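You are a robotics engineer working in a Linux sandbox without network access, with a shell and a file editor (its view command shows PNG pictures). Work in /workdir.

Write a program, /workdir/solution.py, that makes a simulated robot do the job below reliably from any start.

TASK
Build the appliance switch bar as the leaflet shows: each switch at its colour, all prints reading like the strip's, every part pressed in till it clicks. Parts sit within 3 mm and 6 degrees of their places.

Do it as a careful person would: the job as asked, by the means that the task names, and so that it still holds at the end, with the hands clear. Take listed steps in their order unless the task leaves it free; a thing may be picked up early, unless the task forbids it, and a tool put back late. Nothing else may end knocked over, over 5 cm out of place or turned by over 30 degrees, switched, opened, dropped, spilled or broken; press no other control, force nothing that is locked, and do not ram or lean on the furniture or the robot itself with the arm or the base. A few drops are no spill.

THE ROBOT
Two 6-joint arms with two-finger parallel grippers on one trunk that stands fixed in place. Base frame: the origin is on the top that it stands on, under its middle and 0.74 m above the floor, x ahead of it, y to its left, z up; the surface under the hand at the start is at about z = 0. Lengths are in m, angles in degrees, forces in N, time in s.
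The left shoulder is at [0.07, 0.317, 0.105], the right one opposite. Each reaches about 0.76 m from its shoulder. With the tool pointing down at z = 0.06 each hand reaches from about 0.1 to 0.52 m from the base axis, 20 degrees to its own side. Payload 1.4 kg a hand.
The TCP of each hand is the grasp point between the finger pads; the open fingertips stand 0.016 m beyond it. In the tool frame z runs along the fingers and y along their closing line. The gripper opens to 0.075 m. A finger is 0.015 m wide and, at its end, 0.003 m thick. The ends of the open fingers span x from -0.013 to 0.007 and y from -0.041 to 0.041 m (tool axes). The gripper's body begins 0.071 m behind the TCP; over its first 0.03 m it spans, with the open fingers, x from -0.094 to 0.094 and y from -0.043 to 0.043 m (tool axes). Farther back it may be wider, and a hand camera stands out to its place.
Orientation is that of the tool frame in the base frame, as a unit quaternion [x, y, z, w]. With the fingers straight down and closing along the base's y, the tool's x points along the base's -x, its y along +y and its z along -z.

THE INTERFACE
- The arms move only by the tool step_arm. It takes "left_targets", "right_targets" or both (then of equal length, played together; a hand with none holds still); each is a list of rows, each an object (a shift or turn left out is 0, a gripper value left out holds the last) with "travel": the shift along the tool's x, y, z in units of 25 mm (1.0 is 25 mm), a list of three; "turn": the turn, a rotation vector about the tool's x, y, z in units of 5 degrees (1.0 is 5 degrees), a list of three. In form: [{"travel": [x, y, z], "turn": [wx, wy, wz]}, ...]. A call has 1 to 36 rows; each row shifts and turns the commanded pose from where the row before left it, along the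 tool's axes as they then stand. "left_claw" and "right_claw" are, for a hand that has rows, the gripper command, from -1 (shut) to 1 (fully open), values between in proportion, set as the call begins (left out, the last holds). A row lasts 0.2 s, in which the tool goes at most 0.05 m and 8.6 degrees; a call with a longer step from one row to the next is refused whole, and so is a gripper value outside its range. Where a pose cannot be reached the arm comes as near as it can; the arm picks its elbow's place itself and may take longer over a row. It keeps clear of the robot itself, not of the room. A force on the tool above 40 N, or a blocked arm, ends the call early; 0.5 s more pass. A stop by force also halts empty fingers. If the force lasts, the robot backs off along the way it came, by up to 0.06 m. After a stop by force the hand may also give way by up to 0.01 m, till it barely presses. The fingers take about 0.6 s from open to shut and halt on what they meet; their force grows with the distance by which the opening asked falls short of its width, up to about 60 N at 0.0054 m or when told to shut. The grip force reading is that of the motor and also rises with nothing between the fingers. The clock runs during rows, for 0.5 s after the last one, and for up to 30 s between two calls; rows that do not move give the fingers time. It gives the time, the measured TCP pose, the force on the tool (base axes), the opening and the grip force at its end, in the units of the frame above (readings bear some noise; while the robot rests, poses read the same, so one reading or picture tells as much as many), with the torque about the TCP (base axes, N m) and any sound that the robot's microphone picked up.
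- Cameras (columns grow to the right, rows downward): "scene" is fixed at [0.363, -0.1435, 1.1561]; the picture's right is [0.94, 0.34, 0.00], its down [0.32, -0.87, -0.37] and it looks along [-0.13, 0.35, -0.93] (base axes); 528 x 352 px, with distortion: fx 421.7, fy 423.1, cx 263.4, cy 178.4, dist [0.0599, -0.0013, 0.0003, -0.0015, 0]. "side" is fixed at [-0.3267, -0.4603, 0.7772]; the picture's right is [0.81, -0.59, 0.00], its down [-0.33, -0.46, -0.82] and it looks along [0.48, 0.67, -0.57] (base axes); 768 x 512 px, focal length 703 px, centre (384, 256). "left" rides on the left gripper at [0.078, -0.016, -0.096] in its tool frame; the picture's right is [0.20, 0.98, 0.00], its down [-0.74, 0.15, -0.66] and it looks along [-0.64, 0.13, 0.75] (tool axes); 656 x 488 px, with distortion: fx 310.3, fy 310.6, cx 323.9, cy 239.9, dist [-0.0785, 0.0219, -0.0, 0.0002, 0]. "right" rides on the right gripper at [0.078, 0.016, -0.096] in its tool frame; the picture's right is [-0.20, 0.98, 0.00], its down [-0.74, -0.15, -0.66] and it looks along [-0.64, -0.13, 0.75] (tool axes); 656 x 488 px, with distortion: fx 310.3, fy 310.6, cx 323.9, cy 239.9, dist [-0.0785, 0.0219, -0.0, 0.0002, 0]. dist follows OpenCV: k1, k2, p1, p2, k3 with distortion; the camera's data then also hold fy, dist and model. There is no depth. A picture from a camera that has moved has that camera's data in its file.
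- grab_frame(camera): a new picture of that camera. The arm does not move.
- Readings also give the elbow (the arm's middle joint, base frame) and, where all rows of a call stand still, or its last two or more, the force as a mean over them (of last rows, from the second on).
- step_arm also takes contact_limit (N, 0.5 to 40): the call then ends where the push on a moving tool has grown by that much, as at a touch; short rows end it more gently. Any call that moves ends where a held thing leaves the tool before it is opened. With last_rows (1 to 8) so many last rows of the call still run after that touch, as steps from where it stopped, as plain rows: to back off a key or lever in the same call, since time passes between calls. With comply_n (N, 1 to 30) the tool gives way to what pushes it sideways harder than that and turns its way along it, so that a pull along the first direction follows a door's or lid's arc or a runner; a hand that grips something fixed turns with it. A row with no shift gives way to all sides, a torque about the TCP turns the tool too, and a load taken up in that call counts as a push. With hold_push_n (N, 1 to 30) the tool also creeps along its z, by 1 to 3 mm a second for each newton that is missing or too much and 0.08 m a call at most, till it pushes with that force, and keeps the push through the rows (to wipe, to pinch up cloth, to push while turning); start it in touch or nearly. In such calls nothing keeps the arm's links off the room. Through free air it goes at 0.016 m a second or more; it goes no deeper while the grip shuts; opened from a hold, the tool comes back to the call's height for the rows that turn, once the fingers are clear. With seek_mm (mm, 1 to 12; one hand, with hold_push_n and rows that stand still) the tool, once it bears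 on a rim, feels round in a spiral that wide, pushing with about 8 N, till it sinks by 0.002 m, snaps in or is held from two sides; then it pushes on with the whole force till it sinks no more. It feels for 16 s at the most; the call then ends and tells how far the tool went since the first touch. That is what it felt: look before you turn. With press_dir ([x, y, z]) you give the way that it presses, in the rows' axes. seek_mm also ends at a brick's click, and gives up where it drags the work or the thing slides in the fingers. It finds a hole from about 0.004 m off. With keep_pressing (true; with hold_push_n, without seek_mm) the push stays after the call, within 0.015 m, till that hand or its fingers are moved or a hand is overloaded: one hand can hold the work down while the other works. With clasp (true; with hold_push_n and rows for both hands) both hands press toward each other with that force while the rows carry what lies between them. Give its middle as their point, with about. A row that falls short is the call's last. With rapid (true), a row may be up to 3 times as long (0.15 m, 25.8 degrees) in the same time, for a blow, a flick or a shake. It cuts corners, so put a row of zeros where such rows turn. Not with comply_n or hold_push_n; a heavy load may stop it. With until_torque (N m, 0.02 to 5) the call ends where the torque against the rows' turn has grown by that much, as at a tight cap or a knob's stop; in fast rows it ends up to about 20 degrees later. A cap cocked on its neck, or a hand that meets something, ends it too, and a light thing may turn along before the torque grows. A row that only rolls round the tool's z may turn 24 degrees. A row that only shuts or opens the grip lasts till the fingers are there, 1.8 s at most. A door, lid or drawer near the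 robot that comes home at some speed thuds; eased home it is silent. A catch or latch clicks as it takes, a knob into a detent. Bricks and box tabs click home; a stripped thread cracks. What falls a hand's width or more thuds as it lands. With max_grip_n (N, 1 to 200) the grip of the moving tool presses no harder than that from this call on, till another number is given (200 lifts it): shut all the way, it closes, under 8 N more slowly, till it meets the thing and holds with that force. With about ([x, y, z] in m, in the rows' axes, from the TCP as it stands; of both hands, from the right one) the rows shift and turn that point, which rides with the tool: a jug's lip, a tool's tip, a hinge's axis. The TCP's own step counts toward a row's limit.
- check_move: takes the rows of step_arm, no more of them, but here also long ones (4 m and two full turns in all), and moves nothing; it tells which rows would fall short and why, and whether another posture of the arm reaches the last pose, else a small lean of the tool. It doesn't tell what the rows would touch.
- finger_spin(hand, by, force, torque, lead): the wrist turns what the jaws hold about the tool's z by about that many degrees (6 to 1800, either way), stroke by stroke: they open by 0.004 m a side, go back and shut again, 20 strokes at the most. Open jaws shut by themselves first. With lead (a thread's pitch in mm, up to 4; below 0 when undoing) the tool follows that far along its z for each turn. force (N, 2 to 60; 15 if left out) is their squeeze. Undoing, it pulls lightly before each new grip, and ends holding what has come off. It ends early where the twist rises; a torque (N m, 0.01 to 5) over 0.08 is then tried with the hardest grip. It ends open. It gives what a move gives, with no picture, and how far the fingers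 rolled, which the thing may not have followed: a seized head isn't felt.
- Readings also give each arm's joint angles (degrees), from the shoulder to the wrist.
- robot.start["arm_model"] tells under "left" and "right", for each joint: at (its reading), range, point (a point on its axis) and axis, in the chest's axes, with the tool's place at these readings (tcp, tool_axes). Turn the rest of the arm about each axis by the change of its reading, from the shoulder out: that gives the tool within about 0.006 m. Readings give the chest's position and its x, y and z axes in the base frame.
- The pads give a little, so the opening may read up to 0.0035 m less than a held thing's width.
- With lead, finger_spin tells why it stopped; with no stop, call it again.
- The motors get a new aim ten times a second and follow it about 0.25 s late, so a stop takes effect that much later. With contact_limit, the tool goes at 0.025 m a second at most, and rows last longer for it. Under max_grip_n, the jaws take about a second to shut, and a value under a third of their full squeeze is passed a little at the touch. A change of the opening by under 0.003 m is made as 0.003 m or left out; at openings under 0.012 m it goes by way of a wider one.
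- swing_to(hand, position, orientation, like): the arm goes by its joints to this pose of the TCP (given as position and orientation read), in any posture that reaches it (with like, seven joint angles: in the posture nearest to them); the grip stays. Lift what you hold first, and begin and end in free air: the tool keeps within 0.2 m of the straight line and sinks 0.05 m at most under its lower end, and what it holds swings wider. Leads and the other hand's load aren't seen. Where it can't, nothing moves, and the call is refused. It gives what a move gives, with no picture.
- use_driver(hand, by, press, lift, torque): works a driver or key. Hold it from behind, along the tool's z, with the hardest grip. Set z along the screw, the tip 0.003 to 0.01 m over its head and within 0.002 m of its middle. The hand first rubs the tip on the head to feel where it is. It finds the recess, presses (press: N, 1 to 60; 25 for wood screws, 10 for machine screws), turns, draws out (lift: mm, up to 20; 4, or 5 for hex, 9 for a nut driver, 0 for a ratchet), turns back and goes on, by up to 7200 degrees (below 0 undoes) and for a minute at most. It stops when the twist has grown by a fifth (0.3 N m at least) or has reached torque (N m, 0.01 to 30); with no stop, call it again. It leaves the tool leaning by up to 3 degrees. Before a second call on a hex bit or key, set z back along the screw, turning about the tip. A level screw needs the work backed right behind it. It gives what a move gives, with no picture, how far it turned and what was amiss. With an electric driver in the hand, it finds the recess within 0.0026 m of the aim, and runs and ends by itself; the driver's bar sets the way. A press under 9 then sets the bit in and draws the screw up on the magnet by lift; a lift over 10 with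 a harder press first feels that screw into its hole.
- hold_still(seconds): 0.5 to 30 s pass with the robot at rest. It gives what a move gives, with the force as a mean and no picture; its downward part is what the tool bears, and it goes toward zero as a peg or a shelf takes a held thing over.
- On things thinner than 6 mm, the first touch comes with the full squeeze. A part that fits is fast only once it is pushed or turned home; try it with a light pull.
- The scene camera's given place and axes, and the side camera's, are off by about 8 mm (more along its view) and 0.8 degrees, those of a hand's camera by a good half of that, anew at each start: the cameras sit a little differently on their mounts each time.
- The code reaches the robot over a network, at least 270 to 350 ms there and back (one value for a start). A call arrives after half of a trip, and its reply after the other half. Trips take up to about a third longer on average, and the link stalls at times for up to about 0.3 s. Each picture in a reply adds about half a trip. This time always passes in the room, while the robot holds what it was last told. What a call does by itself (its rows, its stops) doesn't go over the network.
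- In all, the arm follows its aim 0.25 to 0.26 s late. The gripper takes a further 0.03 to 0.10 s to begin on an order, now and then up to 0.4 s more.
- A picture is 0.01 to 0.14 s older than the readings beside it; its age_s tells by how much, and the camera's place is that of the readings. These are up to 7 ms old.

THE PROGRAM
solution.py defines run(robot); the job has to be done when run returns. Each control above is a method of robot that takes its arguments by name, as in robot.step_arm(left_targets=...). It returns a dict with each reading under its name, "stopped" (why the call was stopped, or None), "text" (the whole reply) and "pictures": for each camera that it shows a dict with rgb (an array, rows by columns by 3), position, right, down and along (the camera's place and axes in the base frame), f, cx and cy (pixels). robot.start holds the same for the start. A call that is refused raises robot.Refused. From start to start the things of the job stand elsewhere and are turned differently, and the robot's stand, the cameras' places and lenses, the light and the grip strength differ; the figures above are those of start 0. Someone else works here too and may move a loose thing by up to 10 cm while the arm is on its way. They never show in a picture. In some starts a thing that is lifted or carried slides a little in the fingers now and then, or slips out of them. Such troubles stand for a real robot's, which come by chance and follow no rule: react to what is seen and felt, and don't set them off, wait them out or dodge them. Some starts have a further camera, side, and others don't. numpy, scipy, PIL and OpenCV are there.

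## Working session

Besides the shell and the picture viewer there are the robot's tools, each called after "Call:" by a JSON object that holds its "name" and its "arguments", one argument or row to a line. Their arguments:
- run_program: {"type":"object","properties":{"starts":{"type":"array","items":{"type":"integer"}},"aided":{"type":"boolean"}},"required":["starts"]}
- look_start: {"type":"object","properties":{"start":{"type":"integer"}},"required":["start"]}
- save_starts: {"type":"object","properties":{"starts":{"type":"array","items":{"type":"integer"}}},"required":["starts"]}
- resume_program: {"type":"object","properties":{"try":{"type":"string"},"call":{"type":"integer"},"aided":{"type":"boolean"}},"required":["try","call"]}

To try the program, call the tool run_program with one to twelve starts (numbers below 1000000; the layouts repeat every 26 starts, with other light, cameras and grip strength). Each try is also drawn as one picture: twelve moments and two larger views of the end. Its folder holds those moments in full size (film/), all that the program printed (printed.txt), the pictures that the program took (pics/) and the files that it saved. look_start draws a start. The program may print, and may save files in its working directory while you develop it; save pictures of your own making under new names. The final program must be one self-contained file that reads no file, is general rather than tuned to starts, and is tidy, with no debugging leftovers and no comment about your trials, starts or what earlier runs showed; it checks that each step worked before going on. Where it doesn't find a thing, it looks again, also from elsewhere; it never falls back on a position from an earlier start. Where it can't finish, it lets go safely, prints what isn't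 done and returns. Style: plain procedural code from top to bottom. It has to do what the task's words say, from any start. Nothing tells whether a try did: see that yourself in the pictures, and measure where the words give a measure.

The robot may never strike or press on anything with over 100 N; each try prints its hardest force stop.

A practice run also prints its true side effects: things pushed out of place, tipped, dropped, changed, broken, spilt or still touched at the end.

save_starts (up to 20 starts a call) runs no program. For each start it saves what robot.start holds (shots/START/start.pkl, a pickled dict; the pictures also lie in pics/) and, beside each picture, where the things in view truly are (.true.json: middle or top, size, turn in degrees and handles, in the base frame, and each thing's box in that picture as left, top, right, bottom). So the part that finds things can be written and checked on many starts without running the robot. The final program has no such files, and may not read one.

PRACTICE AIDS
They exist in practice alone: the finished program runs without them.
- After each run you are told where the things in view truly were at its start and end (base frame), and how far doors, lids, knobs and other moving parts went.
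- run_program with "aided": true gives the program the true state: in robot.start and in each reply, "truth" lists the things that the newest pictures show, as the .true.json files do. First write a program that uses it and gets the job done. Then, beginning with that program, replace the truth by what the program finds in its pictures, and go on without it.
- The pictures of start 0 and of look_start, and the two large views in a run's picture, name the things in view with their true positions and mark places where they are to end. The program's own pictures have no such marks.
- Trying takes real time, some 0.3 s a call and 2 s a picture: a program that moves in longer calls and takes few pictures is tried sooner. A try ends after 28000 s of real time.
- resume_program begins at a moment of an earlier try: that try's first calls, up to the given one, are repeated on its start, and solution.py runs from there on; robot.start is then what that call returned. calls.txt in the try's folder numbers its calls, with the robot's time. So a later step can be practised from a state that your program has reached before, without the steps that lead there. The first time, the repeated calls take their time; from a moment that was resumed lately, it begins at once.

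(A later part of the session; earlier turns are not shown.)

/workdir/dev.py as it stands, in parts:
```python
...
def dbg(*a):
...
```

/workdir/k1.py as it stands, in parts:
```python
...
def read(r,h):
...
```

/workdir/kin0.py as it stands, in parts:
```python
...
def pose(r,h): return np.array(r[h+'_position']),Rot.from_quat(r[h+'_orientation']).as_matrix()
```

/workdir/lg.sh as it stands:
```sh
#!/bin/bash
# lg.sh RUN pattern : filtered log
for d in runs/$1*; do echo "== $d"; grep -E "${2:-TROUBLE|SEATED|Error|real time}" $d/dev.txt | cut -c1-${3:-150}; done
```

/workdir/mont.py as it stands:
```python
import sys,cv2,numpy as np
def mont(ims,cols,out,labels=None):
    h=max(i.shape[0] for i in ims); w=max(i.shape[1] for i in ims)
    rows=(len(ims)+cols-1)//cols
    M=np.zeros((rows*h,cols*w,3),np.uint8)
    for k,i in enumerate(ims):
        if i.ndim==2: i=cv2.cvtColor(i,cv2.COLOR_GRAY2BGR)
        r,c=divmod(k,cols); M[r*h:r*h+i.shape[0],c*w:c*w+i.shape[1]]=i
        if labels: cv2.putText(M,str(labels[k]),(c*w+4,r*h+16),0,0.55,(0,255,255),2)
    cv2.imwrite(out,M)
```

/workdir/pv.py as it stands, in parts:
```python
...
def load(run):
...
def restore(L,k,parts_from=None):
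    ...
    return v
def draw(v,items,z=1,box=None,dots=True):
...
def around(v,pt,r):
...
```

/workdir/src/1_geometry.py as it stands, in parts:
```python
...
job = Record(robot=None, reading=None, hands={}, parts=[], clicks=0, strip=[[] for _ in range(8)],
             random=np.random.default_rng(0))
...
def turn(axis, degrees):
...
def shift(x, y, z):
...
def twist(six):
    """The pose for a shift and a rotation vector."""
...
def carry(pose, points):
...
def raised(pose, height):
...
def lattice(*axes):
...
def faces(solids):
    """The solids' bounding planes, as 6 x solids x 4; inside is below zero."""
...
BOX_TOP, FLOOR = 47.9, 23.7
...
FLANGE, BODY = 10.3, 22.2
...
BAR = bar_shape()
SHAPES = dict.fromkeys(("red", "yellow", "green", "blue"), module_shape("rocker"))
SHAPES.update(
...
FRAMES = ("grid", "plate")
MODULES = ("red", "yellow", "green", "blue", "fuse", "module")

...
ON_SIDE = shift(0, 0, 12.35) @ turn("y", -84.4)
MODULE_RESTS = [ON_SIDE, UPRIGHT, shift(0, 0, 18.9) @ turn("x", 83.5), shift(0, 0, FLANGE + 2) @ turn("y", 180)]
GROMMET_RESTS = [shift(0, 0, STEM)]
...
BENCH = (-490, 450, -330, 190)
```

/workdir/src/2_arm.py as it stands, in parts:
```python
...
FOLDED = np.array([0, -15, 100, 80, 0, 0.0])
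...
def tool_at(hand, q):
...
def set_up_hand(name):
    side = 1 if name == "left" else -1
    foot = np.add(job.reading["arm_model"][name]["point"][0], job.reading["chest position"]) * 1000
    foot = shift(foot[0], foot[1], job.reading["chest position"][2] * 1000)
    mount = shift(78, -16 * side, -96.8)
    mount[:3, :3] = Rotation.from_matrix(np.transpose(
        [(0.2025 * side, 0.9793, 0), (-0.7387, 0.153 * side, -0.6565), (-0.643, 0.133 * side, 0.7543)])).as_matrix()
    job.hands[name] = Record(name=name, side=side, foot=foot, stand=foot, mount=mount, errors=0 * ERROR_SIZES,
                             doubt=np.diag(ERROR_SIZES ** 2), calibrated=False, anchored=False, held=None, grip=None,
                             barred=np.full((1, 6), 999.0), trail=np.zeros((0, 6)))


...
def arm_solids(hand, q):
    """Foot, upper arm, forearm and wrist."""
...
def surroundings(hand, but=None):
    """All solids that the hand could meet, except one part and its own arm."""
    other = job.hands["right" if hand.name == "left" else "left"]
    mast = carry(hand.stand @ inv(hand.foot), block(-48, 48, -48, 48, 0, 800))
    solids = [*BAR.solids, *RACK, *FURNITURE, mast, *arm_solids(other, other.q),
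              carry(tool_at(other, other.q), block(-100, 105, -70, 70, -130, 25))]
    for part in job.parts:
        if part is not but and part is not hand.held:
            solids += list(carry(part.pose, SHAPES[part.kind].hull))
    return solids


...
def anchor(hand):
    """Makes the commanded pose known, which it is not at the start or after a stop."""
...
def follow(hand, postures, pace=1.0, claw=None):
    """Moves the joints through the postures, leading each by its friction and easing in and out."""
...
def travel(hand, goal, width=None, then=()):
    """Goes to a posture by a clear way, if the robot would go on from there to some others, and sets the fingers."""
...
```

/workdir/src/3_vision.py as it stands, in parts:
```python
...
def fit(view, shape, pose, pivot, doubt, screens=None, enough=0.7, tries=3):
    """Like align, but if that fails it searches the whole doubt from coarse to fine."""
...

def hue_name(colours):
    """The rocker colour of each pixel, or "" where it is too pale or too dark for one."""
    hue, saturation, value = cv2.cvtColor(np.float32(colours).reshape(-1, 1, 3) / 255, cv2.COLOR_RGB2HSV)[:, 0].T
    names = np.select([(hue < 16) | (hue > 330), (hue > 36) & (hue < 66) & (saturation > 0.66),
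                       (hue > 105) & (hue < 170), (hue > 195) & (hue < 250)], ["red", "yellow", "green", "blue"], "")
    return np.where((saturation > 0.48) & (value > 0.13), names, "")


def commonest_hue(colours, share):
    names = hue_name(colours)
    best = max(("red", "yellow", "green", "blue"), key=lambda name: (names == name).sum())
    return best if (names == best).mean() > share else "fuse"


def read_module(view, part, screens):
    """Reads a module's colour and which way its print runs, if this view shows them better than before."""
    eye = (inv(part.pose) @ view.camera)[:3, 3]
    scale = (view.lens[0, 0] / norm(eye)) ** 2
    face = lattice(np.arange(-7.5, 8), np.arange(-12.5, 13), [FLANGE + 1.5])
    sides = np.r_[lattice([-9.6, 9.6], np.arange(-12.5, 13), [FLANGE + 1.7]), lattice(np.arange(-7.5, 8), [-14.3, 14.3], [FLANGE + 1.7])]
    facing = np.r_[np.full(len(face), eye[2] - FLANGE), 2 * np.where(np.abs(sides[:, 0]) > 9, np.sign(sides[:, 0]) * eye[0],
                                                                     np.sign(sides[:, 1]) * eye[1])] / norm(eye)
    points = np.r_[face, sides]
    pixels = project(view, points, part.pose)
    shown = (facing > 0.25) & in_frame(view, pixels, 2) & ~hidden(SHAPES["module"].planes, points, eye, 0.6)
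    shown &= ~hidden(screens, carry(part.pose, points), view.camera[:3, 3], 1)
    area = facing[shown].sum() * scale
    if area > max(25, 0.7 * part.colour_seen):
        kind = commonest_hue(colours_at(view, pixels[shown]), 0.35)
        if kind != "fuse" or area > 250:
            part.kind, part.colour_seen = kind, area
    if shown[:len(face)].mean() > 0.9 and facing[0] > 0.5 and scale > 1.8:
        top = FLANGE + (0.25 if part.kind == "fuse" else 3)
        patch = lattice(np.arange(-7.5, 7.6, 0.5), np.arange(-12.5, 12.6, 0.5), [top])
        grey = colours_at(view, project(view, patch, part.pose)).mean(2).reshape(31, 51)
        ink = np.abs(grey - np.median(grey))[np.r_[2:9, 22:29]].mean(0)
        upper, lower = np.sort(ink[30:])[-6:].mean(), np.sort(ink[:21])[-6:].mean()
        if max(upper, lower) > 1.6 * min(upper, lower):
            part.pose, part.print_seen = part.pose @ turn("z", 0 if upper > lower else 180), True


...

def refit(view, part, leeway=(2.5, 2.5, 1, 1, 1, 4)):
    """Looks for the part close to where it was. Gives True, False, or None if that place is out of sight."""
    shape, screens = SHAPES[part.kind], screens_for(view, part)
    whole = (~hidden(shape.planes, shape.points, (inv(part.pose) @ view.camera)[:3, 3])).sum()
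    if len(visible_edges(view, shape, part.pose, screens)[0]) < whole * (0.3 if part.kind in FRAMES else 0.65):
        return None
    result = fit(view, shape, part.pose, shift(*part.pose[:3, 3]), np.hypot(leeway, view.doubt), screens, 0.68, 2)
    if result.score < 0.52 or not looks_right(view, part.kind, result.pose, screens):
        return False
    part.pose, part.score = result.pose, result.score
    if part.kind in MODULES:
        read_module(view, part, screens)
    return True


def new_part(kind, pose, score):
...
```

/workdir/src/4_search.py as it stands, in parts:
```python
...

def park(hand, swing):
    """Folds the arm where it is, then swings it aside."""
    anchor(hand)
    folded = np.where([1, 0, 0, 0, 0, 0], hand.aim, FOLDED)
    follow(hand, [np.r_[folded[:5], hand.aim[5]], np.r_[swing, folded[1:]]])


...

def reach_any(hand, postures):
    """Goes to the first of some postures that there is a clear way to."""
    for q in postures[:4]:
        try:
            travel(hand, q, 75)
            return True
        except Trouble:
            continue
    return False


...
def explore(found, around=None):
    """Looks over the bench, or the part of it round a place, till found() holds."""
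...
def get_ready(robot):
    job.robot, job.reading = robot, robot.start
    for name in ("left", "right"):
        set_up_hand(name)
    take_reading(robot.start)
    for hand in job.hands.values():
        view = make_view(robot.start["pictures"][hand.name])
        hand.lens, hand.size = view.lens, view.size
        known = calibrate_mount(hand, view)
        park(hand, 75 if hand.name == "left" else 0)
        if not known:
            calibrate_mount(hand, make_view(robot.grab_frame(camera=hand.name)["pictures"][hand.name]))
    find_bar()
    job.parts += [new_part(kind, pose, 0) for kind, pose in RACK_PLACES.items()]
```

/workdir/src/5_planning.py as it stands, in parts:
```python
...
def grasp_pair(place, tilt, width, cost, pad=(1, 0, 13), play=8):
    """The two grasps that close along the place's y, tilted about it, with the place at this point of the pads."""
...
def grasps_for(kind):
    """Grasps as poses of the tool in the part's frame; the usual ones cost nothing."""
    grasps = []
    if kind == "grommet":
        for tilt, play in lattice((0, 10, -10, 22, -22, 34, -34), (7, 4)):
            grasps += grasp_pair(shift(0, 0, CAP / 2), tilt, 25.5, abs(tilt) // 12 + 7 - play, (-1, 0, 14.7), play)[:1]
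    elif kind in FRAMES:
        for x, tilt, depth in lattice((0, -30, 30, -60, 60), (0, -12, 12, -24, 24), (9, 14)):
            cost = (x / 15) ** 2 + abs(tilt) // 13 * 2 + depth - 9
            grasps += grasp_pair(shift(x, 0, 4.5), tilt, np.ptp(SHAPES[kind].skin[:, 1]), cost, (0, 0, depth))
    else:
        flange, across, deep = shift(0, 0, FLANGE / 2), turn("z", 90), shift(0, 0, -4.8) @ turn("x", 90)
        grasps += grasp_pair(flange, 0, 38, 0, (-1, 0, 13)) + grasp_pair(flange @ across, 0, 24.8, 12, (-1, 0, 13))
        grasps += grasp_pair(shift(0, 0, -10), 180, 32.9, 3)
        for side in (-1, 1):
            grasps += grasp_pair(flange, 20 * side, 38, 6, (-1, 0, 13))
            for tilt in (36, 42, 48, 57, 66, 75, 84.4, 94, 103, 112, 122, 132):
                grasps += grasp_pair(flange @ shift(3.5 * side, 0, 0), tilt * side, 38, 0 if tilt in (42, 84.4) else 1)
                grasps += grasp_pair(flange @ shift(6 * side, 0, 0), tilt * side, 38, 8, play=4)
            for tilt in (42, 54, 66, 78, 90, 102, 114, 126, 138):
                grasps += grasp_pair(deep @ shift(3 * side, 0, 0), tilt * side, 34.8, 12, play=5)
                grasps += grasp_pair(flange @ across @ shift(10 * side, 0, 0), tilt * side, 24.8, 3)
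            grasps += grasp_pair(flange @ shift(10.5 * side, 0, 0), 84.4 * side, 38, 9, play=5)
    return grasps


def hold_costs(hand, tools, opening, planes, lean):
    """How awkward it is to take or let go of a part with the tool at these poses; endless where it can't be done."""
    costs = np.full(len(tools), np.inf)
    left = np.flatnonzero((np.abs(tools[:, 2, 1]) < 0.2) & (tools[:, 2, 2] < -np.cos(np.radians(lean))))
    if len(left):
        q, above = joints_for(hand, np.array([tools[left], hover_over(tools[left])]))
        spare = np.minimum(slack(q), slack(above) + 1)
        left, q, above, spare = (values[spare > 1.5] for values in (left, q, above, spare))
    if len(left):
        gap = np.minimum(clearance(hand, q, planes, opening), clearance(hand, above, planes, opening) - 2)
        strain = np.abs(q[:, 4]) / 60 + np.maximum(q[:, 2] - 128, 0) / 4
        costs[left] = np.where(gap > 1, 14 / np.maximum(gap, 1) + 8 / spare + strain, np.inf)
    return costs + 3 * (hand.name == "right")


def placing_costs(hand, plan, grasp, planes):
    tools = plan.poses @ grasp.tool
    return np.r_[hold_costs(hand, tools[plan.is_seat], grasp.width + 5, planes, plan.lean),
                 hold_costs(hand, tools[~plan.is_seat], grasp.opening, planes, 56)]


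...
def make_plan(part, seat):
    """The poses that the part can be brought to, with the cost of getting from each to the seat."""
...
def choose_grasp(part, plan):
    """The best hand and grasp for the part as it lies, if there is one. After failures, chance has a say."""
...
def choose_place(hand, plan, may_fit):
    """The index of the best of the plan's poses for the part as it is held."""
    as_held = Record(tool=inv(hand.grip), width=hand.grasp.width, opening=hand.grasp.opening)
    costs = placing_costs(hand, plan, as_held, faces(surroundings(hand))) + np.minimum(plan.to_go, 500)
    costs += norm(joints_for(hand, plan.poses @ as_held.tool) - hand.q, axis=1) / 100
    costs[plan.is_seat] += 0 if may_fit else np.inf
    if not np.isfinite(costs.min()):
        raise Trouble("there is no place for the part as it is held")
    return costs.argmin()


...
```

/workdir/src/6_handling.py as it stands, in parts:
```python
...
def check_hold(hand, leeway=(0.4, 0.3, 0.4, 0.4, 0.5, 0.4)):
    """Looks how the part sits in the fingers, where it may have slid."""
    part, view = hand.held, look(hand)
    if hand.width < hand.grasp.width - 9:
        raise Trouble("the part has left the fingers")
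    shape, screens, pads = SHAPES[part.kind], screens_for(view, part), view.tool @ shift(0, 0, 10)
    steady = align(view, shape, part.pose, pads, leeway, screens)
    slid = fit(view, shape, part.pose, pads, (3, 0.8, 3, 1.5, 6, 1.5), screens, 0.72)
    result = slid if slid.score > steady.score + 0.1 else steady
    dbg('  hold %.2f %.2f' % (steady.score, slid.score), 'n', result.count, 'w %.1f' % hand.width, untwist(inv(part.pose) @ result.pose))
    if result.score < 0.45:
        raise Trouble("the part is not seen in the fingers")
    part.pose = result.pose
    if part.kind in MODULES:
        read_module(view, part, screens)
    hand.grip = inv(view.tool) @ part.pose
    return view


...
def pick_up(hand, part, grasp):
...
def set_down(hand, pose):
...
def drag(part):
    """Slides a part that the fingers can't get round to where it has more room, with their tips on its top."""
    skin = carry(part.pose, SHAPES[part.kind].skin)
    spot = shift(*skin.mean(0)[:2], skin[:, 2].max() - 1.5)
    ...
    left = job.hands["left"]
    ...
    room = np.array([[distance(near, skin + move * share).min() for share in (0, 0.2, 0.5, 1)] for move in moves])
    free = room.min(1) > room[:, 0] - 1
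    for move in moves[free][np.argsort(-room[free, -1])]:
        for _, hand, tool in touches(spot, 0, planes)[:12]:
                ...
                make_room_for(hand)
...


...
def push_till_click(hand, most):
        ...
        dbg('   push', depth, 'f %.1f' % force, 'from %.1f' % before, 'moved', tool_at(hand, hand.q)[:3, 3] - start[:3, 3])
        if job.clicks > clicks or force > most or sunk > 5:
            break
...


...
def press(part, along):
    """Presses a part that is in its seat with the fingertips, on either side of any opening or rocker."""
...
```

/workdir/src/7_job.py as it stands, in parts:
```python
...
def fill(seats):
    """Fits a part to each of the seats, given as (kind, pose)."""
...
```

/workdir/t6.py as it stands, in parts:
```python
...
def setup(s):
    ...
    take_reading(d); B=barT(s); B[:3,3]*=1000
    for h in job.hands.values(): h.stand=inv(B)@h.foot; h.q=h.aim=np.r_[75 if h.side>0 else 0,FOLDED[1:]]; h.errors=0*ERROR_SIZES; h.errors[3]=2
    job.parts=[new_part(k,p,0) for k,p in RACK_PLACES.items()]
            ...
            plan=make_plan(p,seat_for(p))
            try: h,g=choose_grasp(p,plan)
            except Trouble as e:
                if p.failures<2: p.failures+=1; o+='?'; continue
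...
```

```bash
cd /workdir; cat runs/016*/dev.txt | grep -v " look \| part " | cut -c1-170;  ./lg.sh 015_start18 "TROUBLE|SEATED|PRESS|REFUSED|NOGRASP|pop|thud|real time" 130 | sed 's/^\[[0-9]* /[/' | uniq -c -f2 | tail -42
```

```text
[9 186s v0] push 6 [-0.7, -0.2, 6.0] [ 0.8 -0.  -0.2] [-0.2 -0.4 -1.   1.4 -0.1 -0.1]
[10 186s v0]     seen [-0.2 -0.2  0.2] True
[11 188s v0] push 11 [-0.3, -1.4, 10.9] [ 0.7  0.  -0.7] [-0.3 -0.8 -1.7  2.4 -0.2 -0.1]
[12 189s v0] push 16 [0.1, 0.0, 14.6] [ 0.7  0.  -1. ] [-0.3 -1.1 -2.5  3.6 -0.3 -0.1]
[13 189s v0]     seen [-0.1 -0.1 -0.4] True
[14 191s v0] push 21 [-1.5, -2.0, 19.3] [-0.1  0.1 -1.3] [-0.4 -1.7 -2.9  4.5 -0.7 -0.3]
[15 192s v0] push 26 [-1.1, -1.5, 23.4] [-0.  -0.1 -1.6] [-0.5 -2.4 -3.5  5.5 -0.8 -0.3]
[16 192s v0]     seen [-0.  -0.3 -0.6] True
[17 193s v0] push 31 [-2.0, -1.9, 27.4] [-0.7 -1.6 -3.1] [-0.7 -2.8 -3.8  6.6 -1.1 -0.4]
[18 194s v0] push 36 [-2.3, -3.2, 30.1] [-0.9 -2.4 -5.1] [-0.8 -3.2 -4.2  7.5 -1.3 -0.6]
[19 194s v0]     seen [ 0.1 -0.4 -0.8] True
[20 196s v0] push 41 [-3.4, -4.4, 35.0] [-1. -2. -5.] [-0.8 -4.  -4.7  8.5 -1.4 -0.5]
[21 196s v0]   REPLY step_arm stopped in row 1 (left hand): the force on the tool passed its limit at 41 N (the readings are from after the stop); the commanded pose is n
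[21 197s v0] Traceback (most recent call last):
  File "solution.py", line 1609, in run
    try: _run(_Spy(robot))
         ~~~~^^^^^^^^^^^^^
  File "solution.py", line 1569, in run
    glide(hand, raised(start, -depth))
    ~~~~~^^^^^^^^^^^^^^^^^^^^^^^^^^^^^
  File "solution.py", line 500, in glide
    follow(hand, np.clip(postures, LIMITS[:, 0] - 0.8, LIMITS[:, 1] + 0.8), pace, claw)
    ~~~~~~^^^^^^^^^^^^^^^^^^^^^^^^^^^^^^^^^^^^^^^^^^^^^^^^^^^^^^^^^^^^^^^^^^^^^^^^^^^^^
  File "solution.py", line 486, in follow
    raise Trouble("the arm was stopped: %s" % reading["stopped"])
<run_path>.Trouble: the arm was stopped: stopped in row 1 (left hand): the force on the tool passed its limit at 41 N (the readings are from after the stop); the commande

[21 197s v0] real time 9 cpu 1
      1 [1535s v187] NOGRASP module [292.6 -89.6   7.8] 37
      1 [1562s v189] NOGRASP module [290.6 -51.5   7.9] 38
      1 [1589s v191] NOGRASP module [289.3 -89.6   7.9] 39
      1 [1589s v191] TROUBLE the part can't be got at
      1 [1589s v191] NOGRASP module [289.3 -89.6   7.9] 41
      1 [1589s v191] TROUBLE the part can't be got at
      1 [1589s v191] NOGRASP module [289.3 -89.6   7.9] 43
      1 [1589s v191] TROUBLE the part can't be got at
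      1 [1589s v191] NOGRASP module [289.3 -89.6   7.9] 45
      1 [1589s v191] TROUBLE the part can't be got at
      1 [1589s v191] NOGRASP module [289.3 -89.6   7.9] 47
      1 [1632s v193] NOGRASP module [290.5 -51.1   7.9] 48
      1 [1659s v195] NOGRASP module [287.6 -91.4   7.8] 49
      1 [1659s v195] TROUBLE the part can't be got at
      1 [1659s v195] NOGRASP module [287.6 -91.4   7.8] 51
      1 [1659s v195] TROUBLE the part can't be got at
      1 [1659s v195] NOGRASP module [287.6 -91.4   7.8] 53
      1 [1659s v195] TROUBLE the part can't be got at
      1 [1659s v195] NOGRASP module [287.6 -91.4   7.8] 55
      1 [1702s v197] NOGRASP module [291.7 -53.    7.8] 56
      1 [1702s v197] TROUBLE the part can't be got at
      1 [1702s v197] NOGRASP module [291.7 -53.    7.8] 58
      1 [1742s v199] NOGRASP module [294.1 -93.3   8. ] 59
      1 [1770s v201] NOGRASP module [296.9 -54.3   8.5] 60
      1 [1798s v203] NOGRASP module [289.2 -93.5   8.4] 61
      1 [1798s v203] TROUBLE the part can't be got at
      1 [1798s v203] NOGRASP module [289.2 -93.5   8.4] 63
      1 [1798s v203] TROUBLE the part can't be got at
      1 [1798s v203] NOGRASP module [289.2 -93.5   8.4] 65
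      1 [1798s v203] TROUBLE the part can't be got at
      1 [1798s v203] NOGRASP module [289.2 -93.5   8.4] 67
      1 [1798s v203] TROUBLE the part can't be got at
      1 [1798s v203] NOGRASP module [289.2 -93.5   8.4] 69
      1 [1798s v203] TROUBLE the part can't be got at
      1 [1798s v203] NOGRASP module [289.2 -93.5   8.4] 71
      1 [1798s v203] TROUBLE the part can't be got at
      1 [1798s v203] NOGRASP module [289.2 -93.5   8.4] 73
      1 [1798s v203] TROUBLE the part can't be got at
      1 [1798s v203] NOGRASP module [289.2 -93.5   8.4] 75
      1 [1798s v203] TROUBLE the part can't be got at
      1 [1798s v203] NOGRASP module [289.2 -93.5   8.4] 77
      1 [1841s v205] real time 1546 cpu 732
```

```bash
cd /workdir; export OMP_NUM_THREADS=1; ./lg.sh 015_start18 "TROUBLE|SEATED|PRESS|REFUSED|NOGRASP|pop|thud|real time" 130 | sed -n '12,34p'; ./lg.sh 015_start14 "TROUBLE|SEATED|PRESS|REFUSED|NOGRASP|pop|thud|real time|PICK|PLACE|drag" 120 | sed -n '8,75p'
```

```text
[265 360s v55]   SEATED grid 3 0.95 [ 0.1  0.1  0.6 -0.1 -0.1  0. ]
[306 426s v63]   SEATED yellow 4 0.88 [ 0.3 -0.1  0.1  0.4 -0.9  0. ]
[361 511s v74]   SEATED red 5 0.82 [-0.3  0.2  0.   0.3  1.2  0.1]
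[419 606s v87]   SEATED blue 6 0.77 [-0.4  0.1 -0.1  0.2  1.  -0.4]
[512 752s v111] TROUBLE the fingers did not get round the part
[530 784s v115] TROUBLE the arm was stopped: stopped in row 5 (left hand): the held thing left the tool; the commanded pose is now
[577 859s v125]   SEATED green 7 0.77 [-0.3  0.1 -0.2  0.1  0.4 -0.4]
[622 932s v135]   SEATED fuse 8 0.86 [ 0.   0.  -0.1  0.2 -2.   0.1]
[633 952s v137] TROUBLE the arm was stopped: stopped in row 15 (left hand): the held thing left the tool; the commanded pose is no
[684 1030s v149]   SEATED fuse 9 0.81 [ 0.1  0.  -0.4  0.2 -2.3  0. ]
[743 1119s v162]   SEATED fuse 10 0.88 [-0.1 -0.  -0.2 -0.3  1.8  0.2]
[743 1119s v162] NOGRASP module [255.2 -16.6  11.9] 1
[743 1119s v162] NOGRASP module [255.2 -16.6  11.9] 2
[743 1119s v162] NOGRASP module [255.2 -16.6  11.9] 3
[752 1145s v164] NOGRASP module [-486.5   -2.7   12.9] 1
[752 1145s v164] NOGRASP module [-487.2  -59.9   12.9] 1
[752 1145s v164] NOGRASP module [-486.5   -2.7   12.9] 2
[752 1145s v164] NOGRASP module [-487.2  -59.9   12.9] 2
[752 1145s v164] NOGRASP module [286.2 -35.8   9.6] 4
[752 1145s v164] TROUBLE the part can't be got at
[752 1145s v164] NOGRASP module [-486.5   -2.7   12.9] 3
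[752 1145s v164] TROUBLE the part can't be got at
[752 1145s v164] NOGRASP module [-487.2  -59.9   12.9] 3
[95 180s v22] PLACE grommet [-60.    0.   23.7] [0. 0. 1.] True False
[114 205s v26]   SEATED grommet 2 0.80 [-0.7 -0.1 -0.3 -0.  -0.3 -0. ]
[114 205s v26] PICK grid for grid at [-155.  135.   12.] left cost 0.0 from [-0. -0.  1.] x [-1.  0. -0.]
[124 220s v28] PLACE grid [ 0.   0.  47.9] [0. 0. 1.] True False
[141 242s v32]   SEATED grid 3 0.93 [-0.4  0.   0.5  0.1 -0.2 -0. ]
[141 242s v32] NOGRASP green [-146.8  -81.9   12.4] 1
[141 242s v32] NOGRASP green [-146.8  -81.9   12.4] 2
[141 242s v32] PICK red for red at [298.3  49.7  12.1] right cost 0 from [ 1.  -0.   0.1] x [ 0.1  0.  -1. ]
[146 258s v33] PICK red for red at [289.9  28.7  11.8] right cost 0 from [ 1.  -0.   0.1] x [ 0.1  0.  -1. ]
[156 272s v35] PLACE red [ 240.  -120.    12.3] [1.  0.  0.1] False False
[162 285s v36] PICK red for red at [ 240.8 -121.1   14.5] right cost 1 from [ 1.  -0.  -0.1] x [-0.1  0.  -1. ]
[169 295s v38] PLACE red [  40.  -120.    12.3] [1.  0.  0.1] False False
[175 306s v39] NOGRASP red [  40.6 -120.5   13.1] 1
[175 306s v39] NOGRASP red [  40.6 -120.5   13.1] 2
[175 306s v39] NOGRASP yellow [-388.9   54.    12.9] 1
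[175 306s v39] NOGRASP red [  40.6 -120.5   13.1] 3
[179 328s v40]    drag [-0.3  0.   1.3] [0.3, 0.0, 1.2]
[180 329s v40]    drag [-2.3  0.4  0.5] [2.0, 0.8, 7.3]
[181 332s v40]    drag [-33.6 -27.3   1.1] [0.7, -3.6, 1.3]
[182 335s v40]    drag [-33.2 -30.7  44.3] [-0.2, -3.0, -1.4]
[184 336s v41] NOGRASP green [-146.8  -81.9   12.4] 3
[184 336s v41] TROUBLE the part can't be got at
[184 336s v41] NOGRASP yellow [-388.9   54.    12.9] 2
[184 336s v41] PICK red for red at [   6.7 -151.3    9.1] right cost 12 from [ 0.9  0.4 -0. ] x [-0.4  0.9  0. ]
[192 368s v43] PLACE red [260.    0.   12.3] [1.  0.  0.1] False False
[198 381s v44] NOGRASP yellow [-388.9   54.    12.9] 3
[204 397s v45]    drag [-0.2 -1.6  1.7] [0.1, 0.8, 5.3]
[205 398s v45]    drag [-0.5 -2.   1.3] [1.7, 0.6, 9.5]
[206 401s v45]    drag [-43.    0.7   1.7] [-0.9, -3.8, 3.5]
[207 404s v45]    drag [-44.9   4.4  43.2] [-1.4, -1.1, -2.2]
[209 405s v46] PICK red for red at [261.1  -0.9  11. ] right cost 0 from [ 0.7 -0.   0.7] x [ 0.7  0.  -0.7]
[221 434s v48] PLACE red [  40.  -120.    22.2] [0. 0. 1.] False False
[227 448s v49] PICK red for red at [  41.8 -119.4   20.8] right cost 6 from [ 0.3 -0.   0.9] x [ 0.9  0.  -0.3]
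[235 461s v51] PLACE fuse [260.   20.   22.2] [0. 0. 1.] False True
[242 473s v52] PICK red for red at [261.2  21.1  22.3] right cost 0 from [-0. -0.  1.] x [1. 0. 0.]
[252 488s v54] PLACE red [  40.  -120.    22.2] [0. 0. 1.] False True
[258 500s v55] PICK red for red at [  39.9 -119.8   22.6] right cost 0 from [-0. -0.  1.] x [1. 0. 0.]
[266 512s v57] PLACE red [240.   20.   22.2] [0. 0. 1.] False True
[272 524s v58] PICK red for red at [239.1  19.6  22.7] right cost 3 from [0.  0.7 0.7] x [-0.   0.7 -0.7]
[279 538s v60] PLACE red [  40.  -120.    22.2] [0. 0. 1.] False True
[285 550s v61] PICK red for red at [  41.3 -121.3   21.5] right cost 3 from [0.  0.8 0.6] x [-0.   0.6 -0.8]
[293 562s v63] PLACE red [-220.   -40.    22.2] [0. 0. 1.] False True
[299 574s v64] NOGRASP red [-219.9  -42.7   22.2] 4
[299 574s v64] TROUBLE the part can't be got at
[299 574s v64] NOGRASP red [-219.9  -42.7   22.2] 6
[299 574s v64] TROUBLE the part can't be got at
[299 574s v64] NOGRASP green [-146.8  -81.9   12.4] 5
[299 574s v64] TROUBLE the part can't be got at
[299 574s v64] NOGRASP red [-219.9  -42.7   22.2] 8
[299 574s v64] TROUBLE the part can't be got at
[299 574s v64] NOGRASP yellow [-429.6   56.4   11.6] 4
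[305 612s v65]    drag [-1.6 -2.6  3.1] [0.2, 0.9, 3.7]
[306 613s v65]    drag [-1.5 -2.1  1.8] [-0.1, 2.2, 10.4]
[307 616s v65]    drag [-38.   -8.4   2.4] [-1.6, -4.1, 3.1]
[308 618s v65]    drag [-42.8 -10.3  41.8] [-0.5, -0.2, -1.4]
[310 620s v66] PICK blue for blue at [-313.7   -9.    10.9] left cost 1 from [ 0.7 -0.   0.7] x [ 0.7  0.  -0.7]
[319 638s v68] PLACE fuse [-360.    60.    22.2] [0. 0. 1.] False False
[325 650s v69] PICK blue for blue at [-359.    59.6   22.1] left cost 0 from [-0. -0.  1.] x [-1.  0. -0.]
[334 666s v71] PLACE blue [-39.    0.   56.4] [0. 0. 1.] True True
[351 693s v75]   SEATED blue 4 0.87 [ 0.2 -0.1  0.1  0.4 -0.5  0.1]
[351 693s v75] PICK yellow for yellow at [-467.7   54.7   11.2] left cost 1 from [ 0.7 -0.   0.7] x [-0.7  0.   0.7]
[358 715s v77] PLACE yellow [-380.   -40.    22.2] [0. 0. 1.] False True
[364 728s v78] NOGRASP green [-146.8  -81.9   12.4] 7
[368 745s v79]    drag [-0.1 -1.8  2.4] [-0.3, 2.1, 4.4]
[369 746s v79]    drag [ 1.  -1.6  1.6] [0.7, 4.7, 13.0]
[370 748s v79] TROUBLE the arm fell short
[370 748s v79] PICK red for red at [-214.4  -44.5   19.9] left cost 8 from [-0.6 -0.   0.8] x [0.8 0.  0.6]
[382 768s v81] PLACE red [-280.    20.    22.2] [0. 0. 1.] False True
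```

```bash
cd /workdir; export OMP_NUM_THREADS=1; cat > t17.py <<'E'
exec(open("pv.py").read().split("if __name__")[0])
ims=[]
L=load('015_start14')
for k in (51,68):
    v=restore(L,k); p=v.hand.held; pose=v.tool@v.hand.grip; ims.append(draw(v,[(SHAPES[p.kind],pose)],2,around(v,pose[:3,3],80)))
L=load('015_start18')
for k,P in ((163,(-486,-3,12)),(163,(255,-16,12)),(164,(286,-36,9)),(187,(292,-89,8))):
    v=restore(L,k,k+1); p=min(job.parts,key=lambda p:norm(p.pose[:3,3]-P)); print(p.kind,p.score,p.pose[:3,3],p.pose[:3,2]); ims.append(draw(v,[(SHAPES[p.kind],p.pose)],2,around(v,p.pose[:3,3],80)))
for k in range(162,166):
    print(k,[(p.kind,p.pose[:3,3].round(),round(p.score,2)) for p in L[k]['parts'] if not p.fitted])
mont(ims,3,'v/a.png')
E
python t17.py
```

```text
module 0.6071428571428571 [-486.51   -2.71   12.92] [ 0.  0. -1.]
module 0.9333333333333333 [292.09 -45.68  10.67] [ 0.01 -0.02 -1.  ]
module 0.8666666666666667 [286.24 -35.85   9.61] [ 0.01 -0.02 -1.  ]
module 0.8111888111888111 [292.62 -89.55   7.78] [-0.01 -0.   -1.  ]
162 [('plate', array([155., 135.,  10.]), np.float64(0.96)), ('fuse', array([40.,  0., 56.]), np.float64(0.91)), ('module', array([255., -17.,  12.]), np.float64(0.69)), ('module', array([-487.,  -60.,   13.]), np.float64(0.56)), ('module', array([-487.,   -3.,   13.]), np.float64(0.61))]
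163 [('plate', array([155., 135.,  10.]), np.float64(0.96)), ('module', array([255., -17.,  12.]), np.float64(0.69)), ('module', array([-487.,  -60.,   13.]), np.float64(0.56)), ('module', array([-487.,   -3.,   13.]), np.float64(0.61))]
164 [('plate', array([155., 135.,  10.]), np.float64(0.96)), ('module', array([292., -46.,  11.]), np.float64(0.93)), ('module', array([-487.,  -60.,   13.]), np.float64(0.56)), ('module', array([-487.,   -3.,   13.]), np.float64(0.61))]
165 [('plate', array([155., 135.,  10.]), np.float64(0.96)), ('module', array([286., -36.,  10.]), np.float64(0.87)), ('module', array([-487.,  -60.,   13.]), np.float64(0.56)), ('module', array([-487.,   -3.,   13.]), np.float64(0.61))]
```

View /workdir/v/a.png

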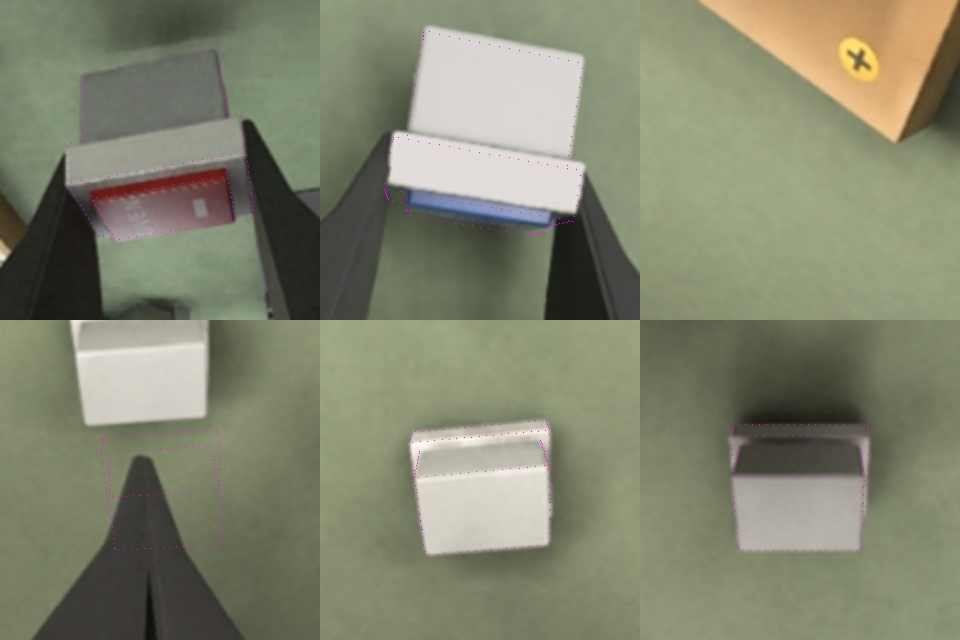

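```bash
cd /workdir; export OMP_NUM_THREADS=1; cat > ed.py <<'E'
def sub(f,a,b,n=1):
    f={'G':'src/1_geometry.py','A':'src/2_arm.py','V':'src/3_vision.py','S':'src/4_search.py','P':'src/5_planning.py','H':'src/6_handling.py','J':'src/7_job.py'}.get(f,f)
    s=open(f).read(); assert s.count(a)>=1,(f,a); open(f,'w').write(s.replace(a,b,n))
def cut(f,a,b,new):
    f={'G':'src/1_geometry.py','A':'src/2_arm.py','V':'src/3_vision.py','S':'src/4_search.py','P':'src/5_planning.py','H':'src/6_handling.py','J':'src/7_job.py'}.get(f,f)
    s=open(f).read(); i=s.index(a); j=s.index(b,i+1) if b else len(s); open(f,'w').write(s[:i]+new+s[j:])
E
python - <<'E'
from ed import *
sub('A','''calibrated=False, anchored=False, held=None, grip=None,
''','''calibrated=False, anchored=False, held=None, grip=None,
                             aside=np.r_[75 if name == "left" else 0, FOLDED[1:]],
''')
sub('A','''    """All solids that the hand could meet, except one part and its own arm."""''','''    """All solids that the hand could meet while the other arm is aside, except one part and its own arm."""''')
sub('A','''*arm_solids(other, other.q),
              carry(tool_at(other, other.q), block''','''*arm_solids(other, other.aside),
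              carry(tool_at(other, other.aside), block''')
cut('S','def park(','def reach_any(','''def park(hand):
    """Folds the arm where it is, then swings it aside."""
    anchor(hand)
    follow(hand, [np.r_[hand.aim[0], FOLDED[1:5], hand.aim[5]], hand.aside])


def make_room_for(hand):
    other = job.hands["right" if hand.name == "left" else "left"]
    if np.abs(other.q - other.aside).max() > 5:
        travel(other, other.aside)


''')
sub('S','park(hand, 75 if hand.name == "left" else 0)','park(hand)')
cut('V','def hue_name(','def commonest_hue(','''def hue_name(colours):
    """The rocker colour of each pixel, or "" where it is too pale or too dark for one."""
    hue, saturation, value = cv2.cvtColor(np.float32(colours).reshape(-1, 1, 3) / 255, cv2.COLOR_RGB2HSV)[:, 0].T
    names = np.select([(hue < 14) | (hue > 330), (hue > 38) & (hue < 66) & (saturation > 0.6),
                       (hue > 112) & (hue < 170) & (saturation > 0.42), (hue > 195) & (hue < 250)], COLOURS, "")
    return np.where((saturation > 0.33) & (saturation * value > 0.1), names, "")


''')
sub('V','max(("red", "yellow", "green", "blue"), key','max(COLOURS, key')
sub('G','''SHAPES = dict.fromkeys(("red", "yellow", "green", "blue"), module_shape''','''COLOURS = ("red", "yellow", "green", "blue")
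SHAPES = dict.fromkeys(COLOURS, module_shape''')
sub('G','MODULES = ("red", "yellow", "green", "blue", "fuse", "module")','MODULES = (*COLOURS, "fuse", "module")')
sub('G','shift(0, 0, FLANGE + 2) @ turn("y", 180)]','shift(0, 0, FLANGE + 1.2) @ turn("y", 180)]')
sub('V','''        if kind != "fuse" or area > 250:
            part.kind, part.colour_seen = kind, area
    if shown[:len(face)].mean() > 0.9 and facing[0] > 0.5 and scale > 1.8:
''','''        if kind != "fuse" or area > 250 and (part.kind not in COLOURS or face_on and facing[0] > 0.7):
            part.kind, part.colour_seen = kind, area
    if face_on and scale > 1.8:
''')
sub('V','''    area = facing[shown].sum() * scale
''','''    area, face_on = facing[shown].sum() * scale, shown[:len(face)].mean() > 0.9 and facing[0] > 0.5
''')
sub('V','''def refit(view, part,''','''def at_rest(part):
    """The part's pose, set down on the bench if it is close to a way of resting there."""
    for rest in MODULE_RESTS if part.kind in MODULES else GROMMET_RESTS if part.kind == "grommet" else ():
        for up in (rest[2, :3], rest[2, :3] * (-1, -1, 1)):
            if up @ part.pose[2, :3] > 0.99 and abs(part.pose[2, 3] - rest[2, 3]) < 4:
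                pose = part.pose @ twist(np.r_[0, 0, 0, np.degrees(np.cross(up, part.pose[2, :3]))])
                return raised(pose, rest[2, 3] - pose[2, 3])
    return part.pose


def refit(view, part,''')
sub('V','''    result = fit(view, shape, part.pose, shift(*part.pose[:3, 3]), np.hypot(leeway, view.doubt), screens, 0.68, 2)''','''    result = fit(view, shape, at_rest(part), shift(*part.pose[:3, 3]), np.hypot(leeway, view.doubt), screens, 0.68, 2)''')
cut('P','        for tilt, play in lattice((0, 10','    elif kind in FRAMES:','''        for tilt, play in lattice((-16, -8, 0, -25, 12, -35, 24, 35), (7, 4)):
            place, pad = shift(0, 0, 1.3 + 4.5 * abs(np.sin(np.radians(tilt)))), (1.3 - np.clip(tilt / 8, -2, 2), 0, 16)
            grasps += grasp_pair(place, tilt, 25.5, abs(tilt + 12) // 10 + 7 - play, pad, play)[:1]
''')
sub('P','''            grasps += grasp_pair(flange, 20 * side, 38, 6, (-1, 0, 13))
''','''            grasps += grasp_pair(flange, 20 * side, 38, 6, (-1, 0, 13))
            for tilt in (126, 135, 144):
                grasps += grasp_pair(shift(2 * side, 0, -13), tilt * side, 32.9, 3)
''')
sub('P','def hold_costs(hand, tools, opening, planes, lean):','def hold_costs(hand, tools, opening, planes, lean, least=1):')
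sub('P','np.where(gap > 1, 14','np.where(gap > least, 14')
sub('P','def placing_costs(hand, plan, grasp, planes):','def placing_costs(hand, plan, grasp, planes, least=1):')
sub('P','planes, plan.lean),','planes, plan.lean, least),')
sub('P','grasp.opening, planes, 56)]','grasp.opening, planes, 56, least)]')
sub('P','placing_costs(hand, plan, as_held, faces(surroundings(hand)))','placing_costs(hand, plan, as_held, faces(surroundings(hand)), -0.7)')
sub('H','    if result.score < 0.45:','    if result.score < (0.2 if part.kind == "grommet" else 0.45):')
sub('H','or force > most or sunk > 5:','or force > most or sunk > 10:')
sub('H','''    free = room.min(1) > room[:, 0] - 1
''','''    ends = (spot[:3, 3] + moves)[:, :2]
    free = (room.min(1) > room[:, 0] - 1) & (ends > np.add(BENCH[::2], 70)).all(1) & (ends < np.add(BENCH[1::2], -40)).all(1)
''')
E
sed -i "s/h.q=h.aim=np.r_\[75 if h.side>0 else 0,FOLDED\[1:\]\]/h.q=h.aim=h.aside/; s/            try: h,g=choose_grasp(p,plan)/            h,g=choose_grasp(p,plan)/; s/            except Trouble as e:/            if h is None:/" t6.py
python t16.py | head -6 | cut -c1-150; python - <<'E'
exec(open("pv.py").read().split("if __name__")[0])
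p=new_part('red',shift(5,5,13)@turn('z',40)@turn('x',3)@turn('y',80),0); print(at_rest(p).round(2), ON_SIDE[2])
E
cat > x5.py <<'E'
def run(robot):
    get_ready(robot)
    explore(lambda: sum(p.kind == 'grommet' for p in job.parts) >= 2)
    global press_home
    def press_home():
        part = [p for p in job.parts if p.fitted][0]; a = job.clicks
        if not a: press(part, 0)
        r = job.robot._r.grab_frame(camera='left')
        t = min((t for t in r['truth'] if 'grommet' in t['name']), key=lambda t: -t['centre'][2]) if r.get('truth') else None
        dbg('RESULT x', part.pose[0, 3], 'grip', a, 'press', job.clicks, t and (t['centre'], t['yaw'], t['tilt']))
    part = min((p for p in job.parts if p.kind == 'grommet'), key=lambda p: norm(p.pose[:3, 3]))
    job.parts = [p for p in job.parts if p.kind != 'grommet' or p is part]
    for n in range(9):
        job.clicks = 0
        fill([("grommet", shift(60 if n % 3 else -60, 0, FLOOR))])
        part = [p for p in job.parts if p.fitted][0]; part.fitted = False
        plan = make_plan(part, shift(0, 0, FLOOR))
        for _ in range(3):
            hand, grasp = choose_grasp(part, plan); pick_up(hand, part, grasp)
            if hand.held: break
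        as_held = Record(tool=inv(hand.grip), width=hand.grasp.width, opening=hand.grasp.opening)
        c = placing_costs(hand, plan, as_held, faces(surroundings(hand))) + plan.to_go; c[plan.is_seat] = np.inf
        ok = np.flatnonzero(c < c.min() + 4)
        set_down(hand, plan.poses[job.random.choice(ok)])
E
./mk.sh x5.py
```

```text
[-0.21 -0.    0.34  0.5   0.61 -0.41] [ 0.16 -0.23  1.95 -0.16 -0.38  0.17] [10.31 10.2  -2.67  0.06 -0.73 -0.44] [  19.28 -232.42  104.9 ]
[[ 0.07 -0.64  0.76  5.  ]
 [ 0.06  0.77  0.64  5.  ]
 [-1.    0.    0.1  12.35]
 [ 0.    0.    0.    1.  ]] [ 1.    0.    0.1  12.35]
1623 solution.pyTraceback (most recent call last):
  File "/workdir/t16.py", line 5, in <module>
    pl=faces(surroundings(h,p))
             ~~~~~~~~~~~~^^^^^
  File "<string>", line 382, in surroundings
AttributeError: 'types.SimpleNamespace' object has no attribute 'aside'. Did you mean: 'side'?
```

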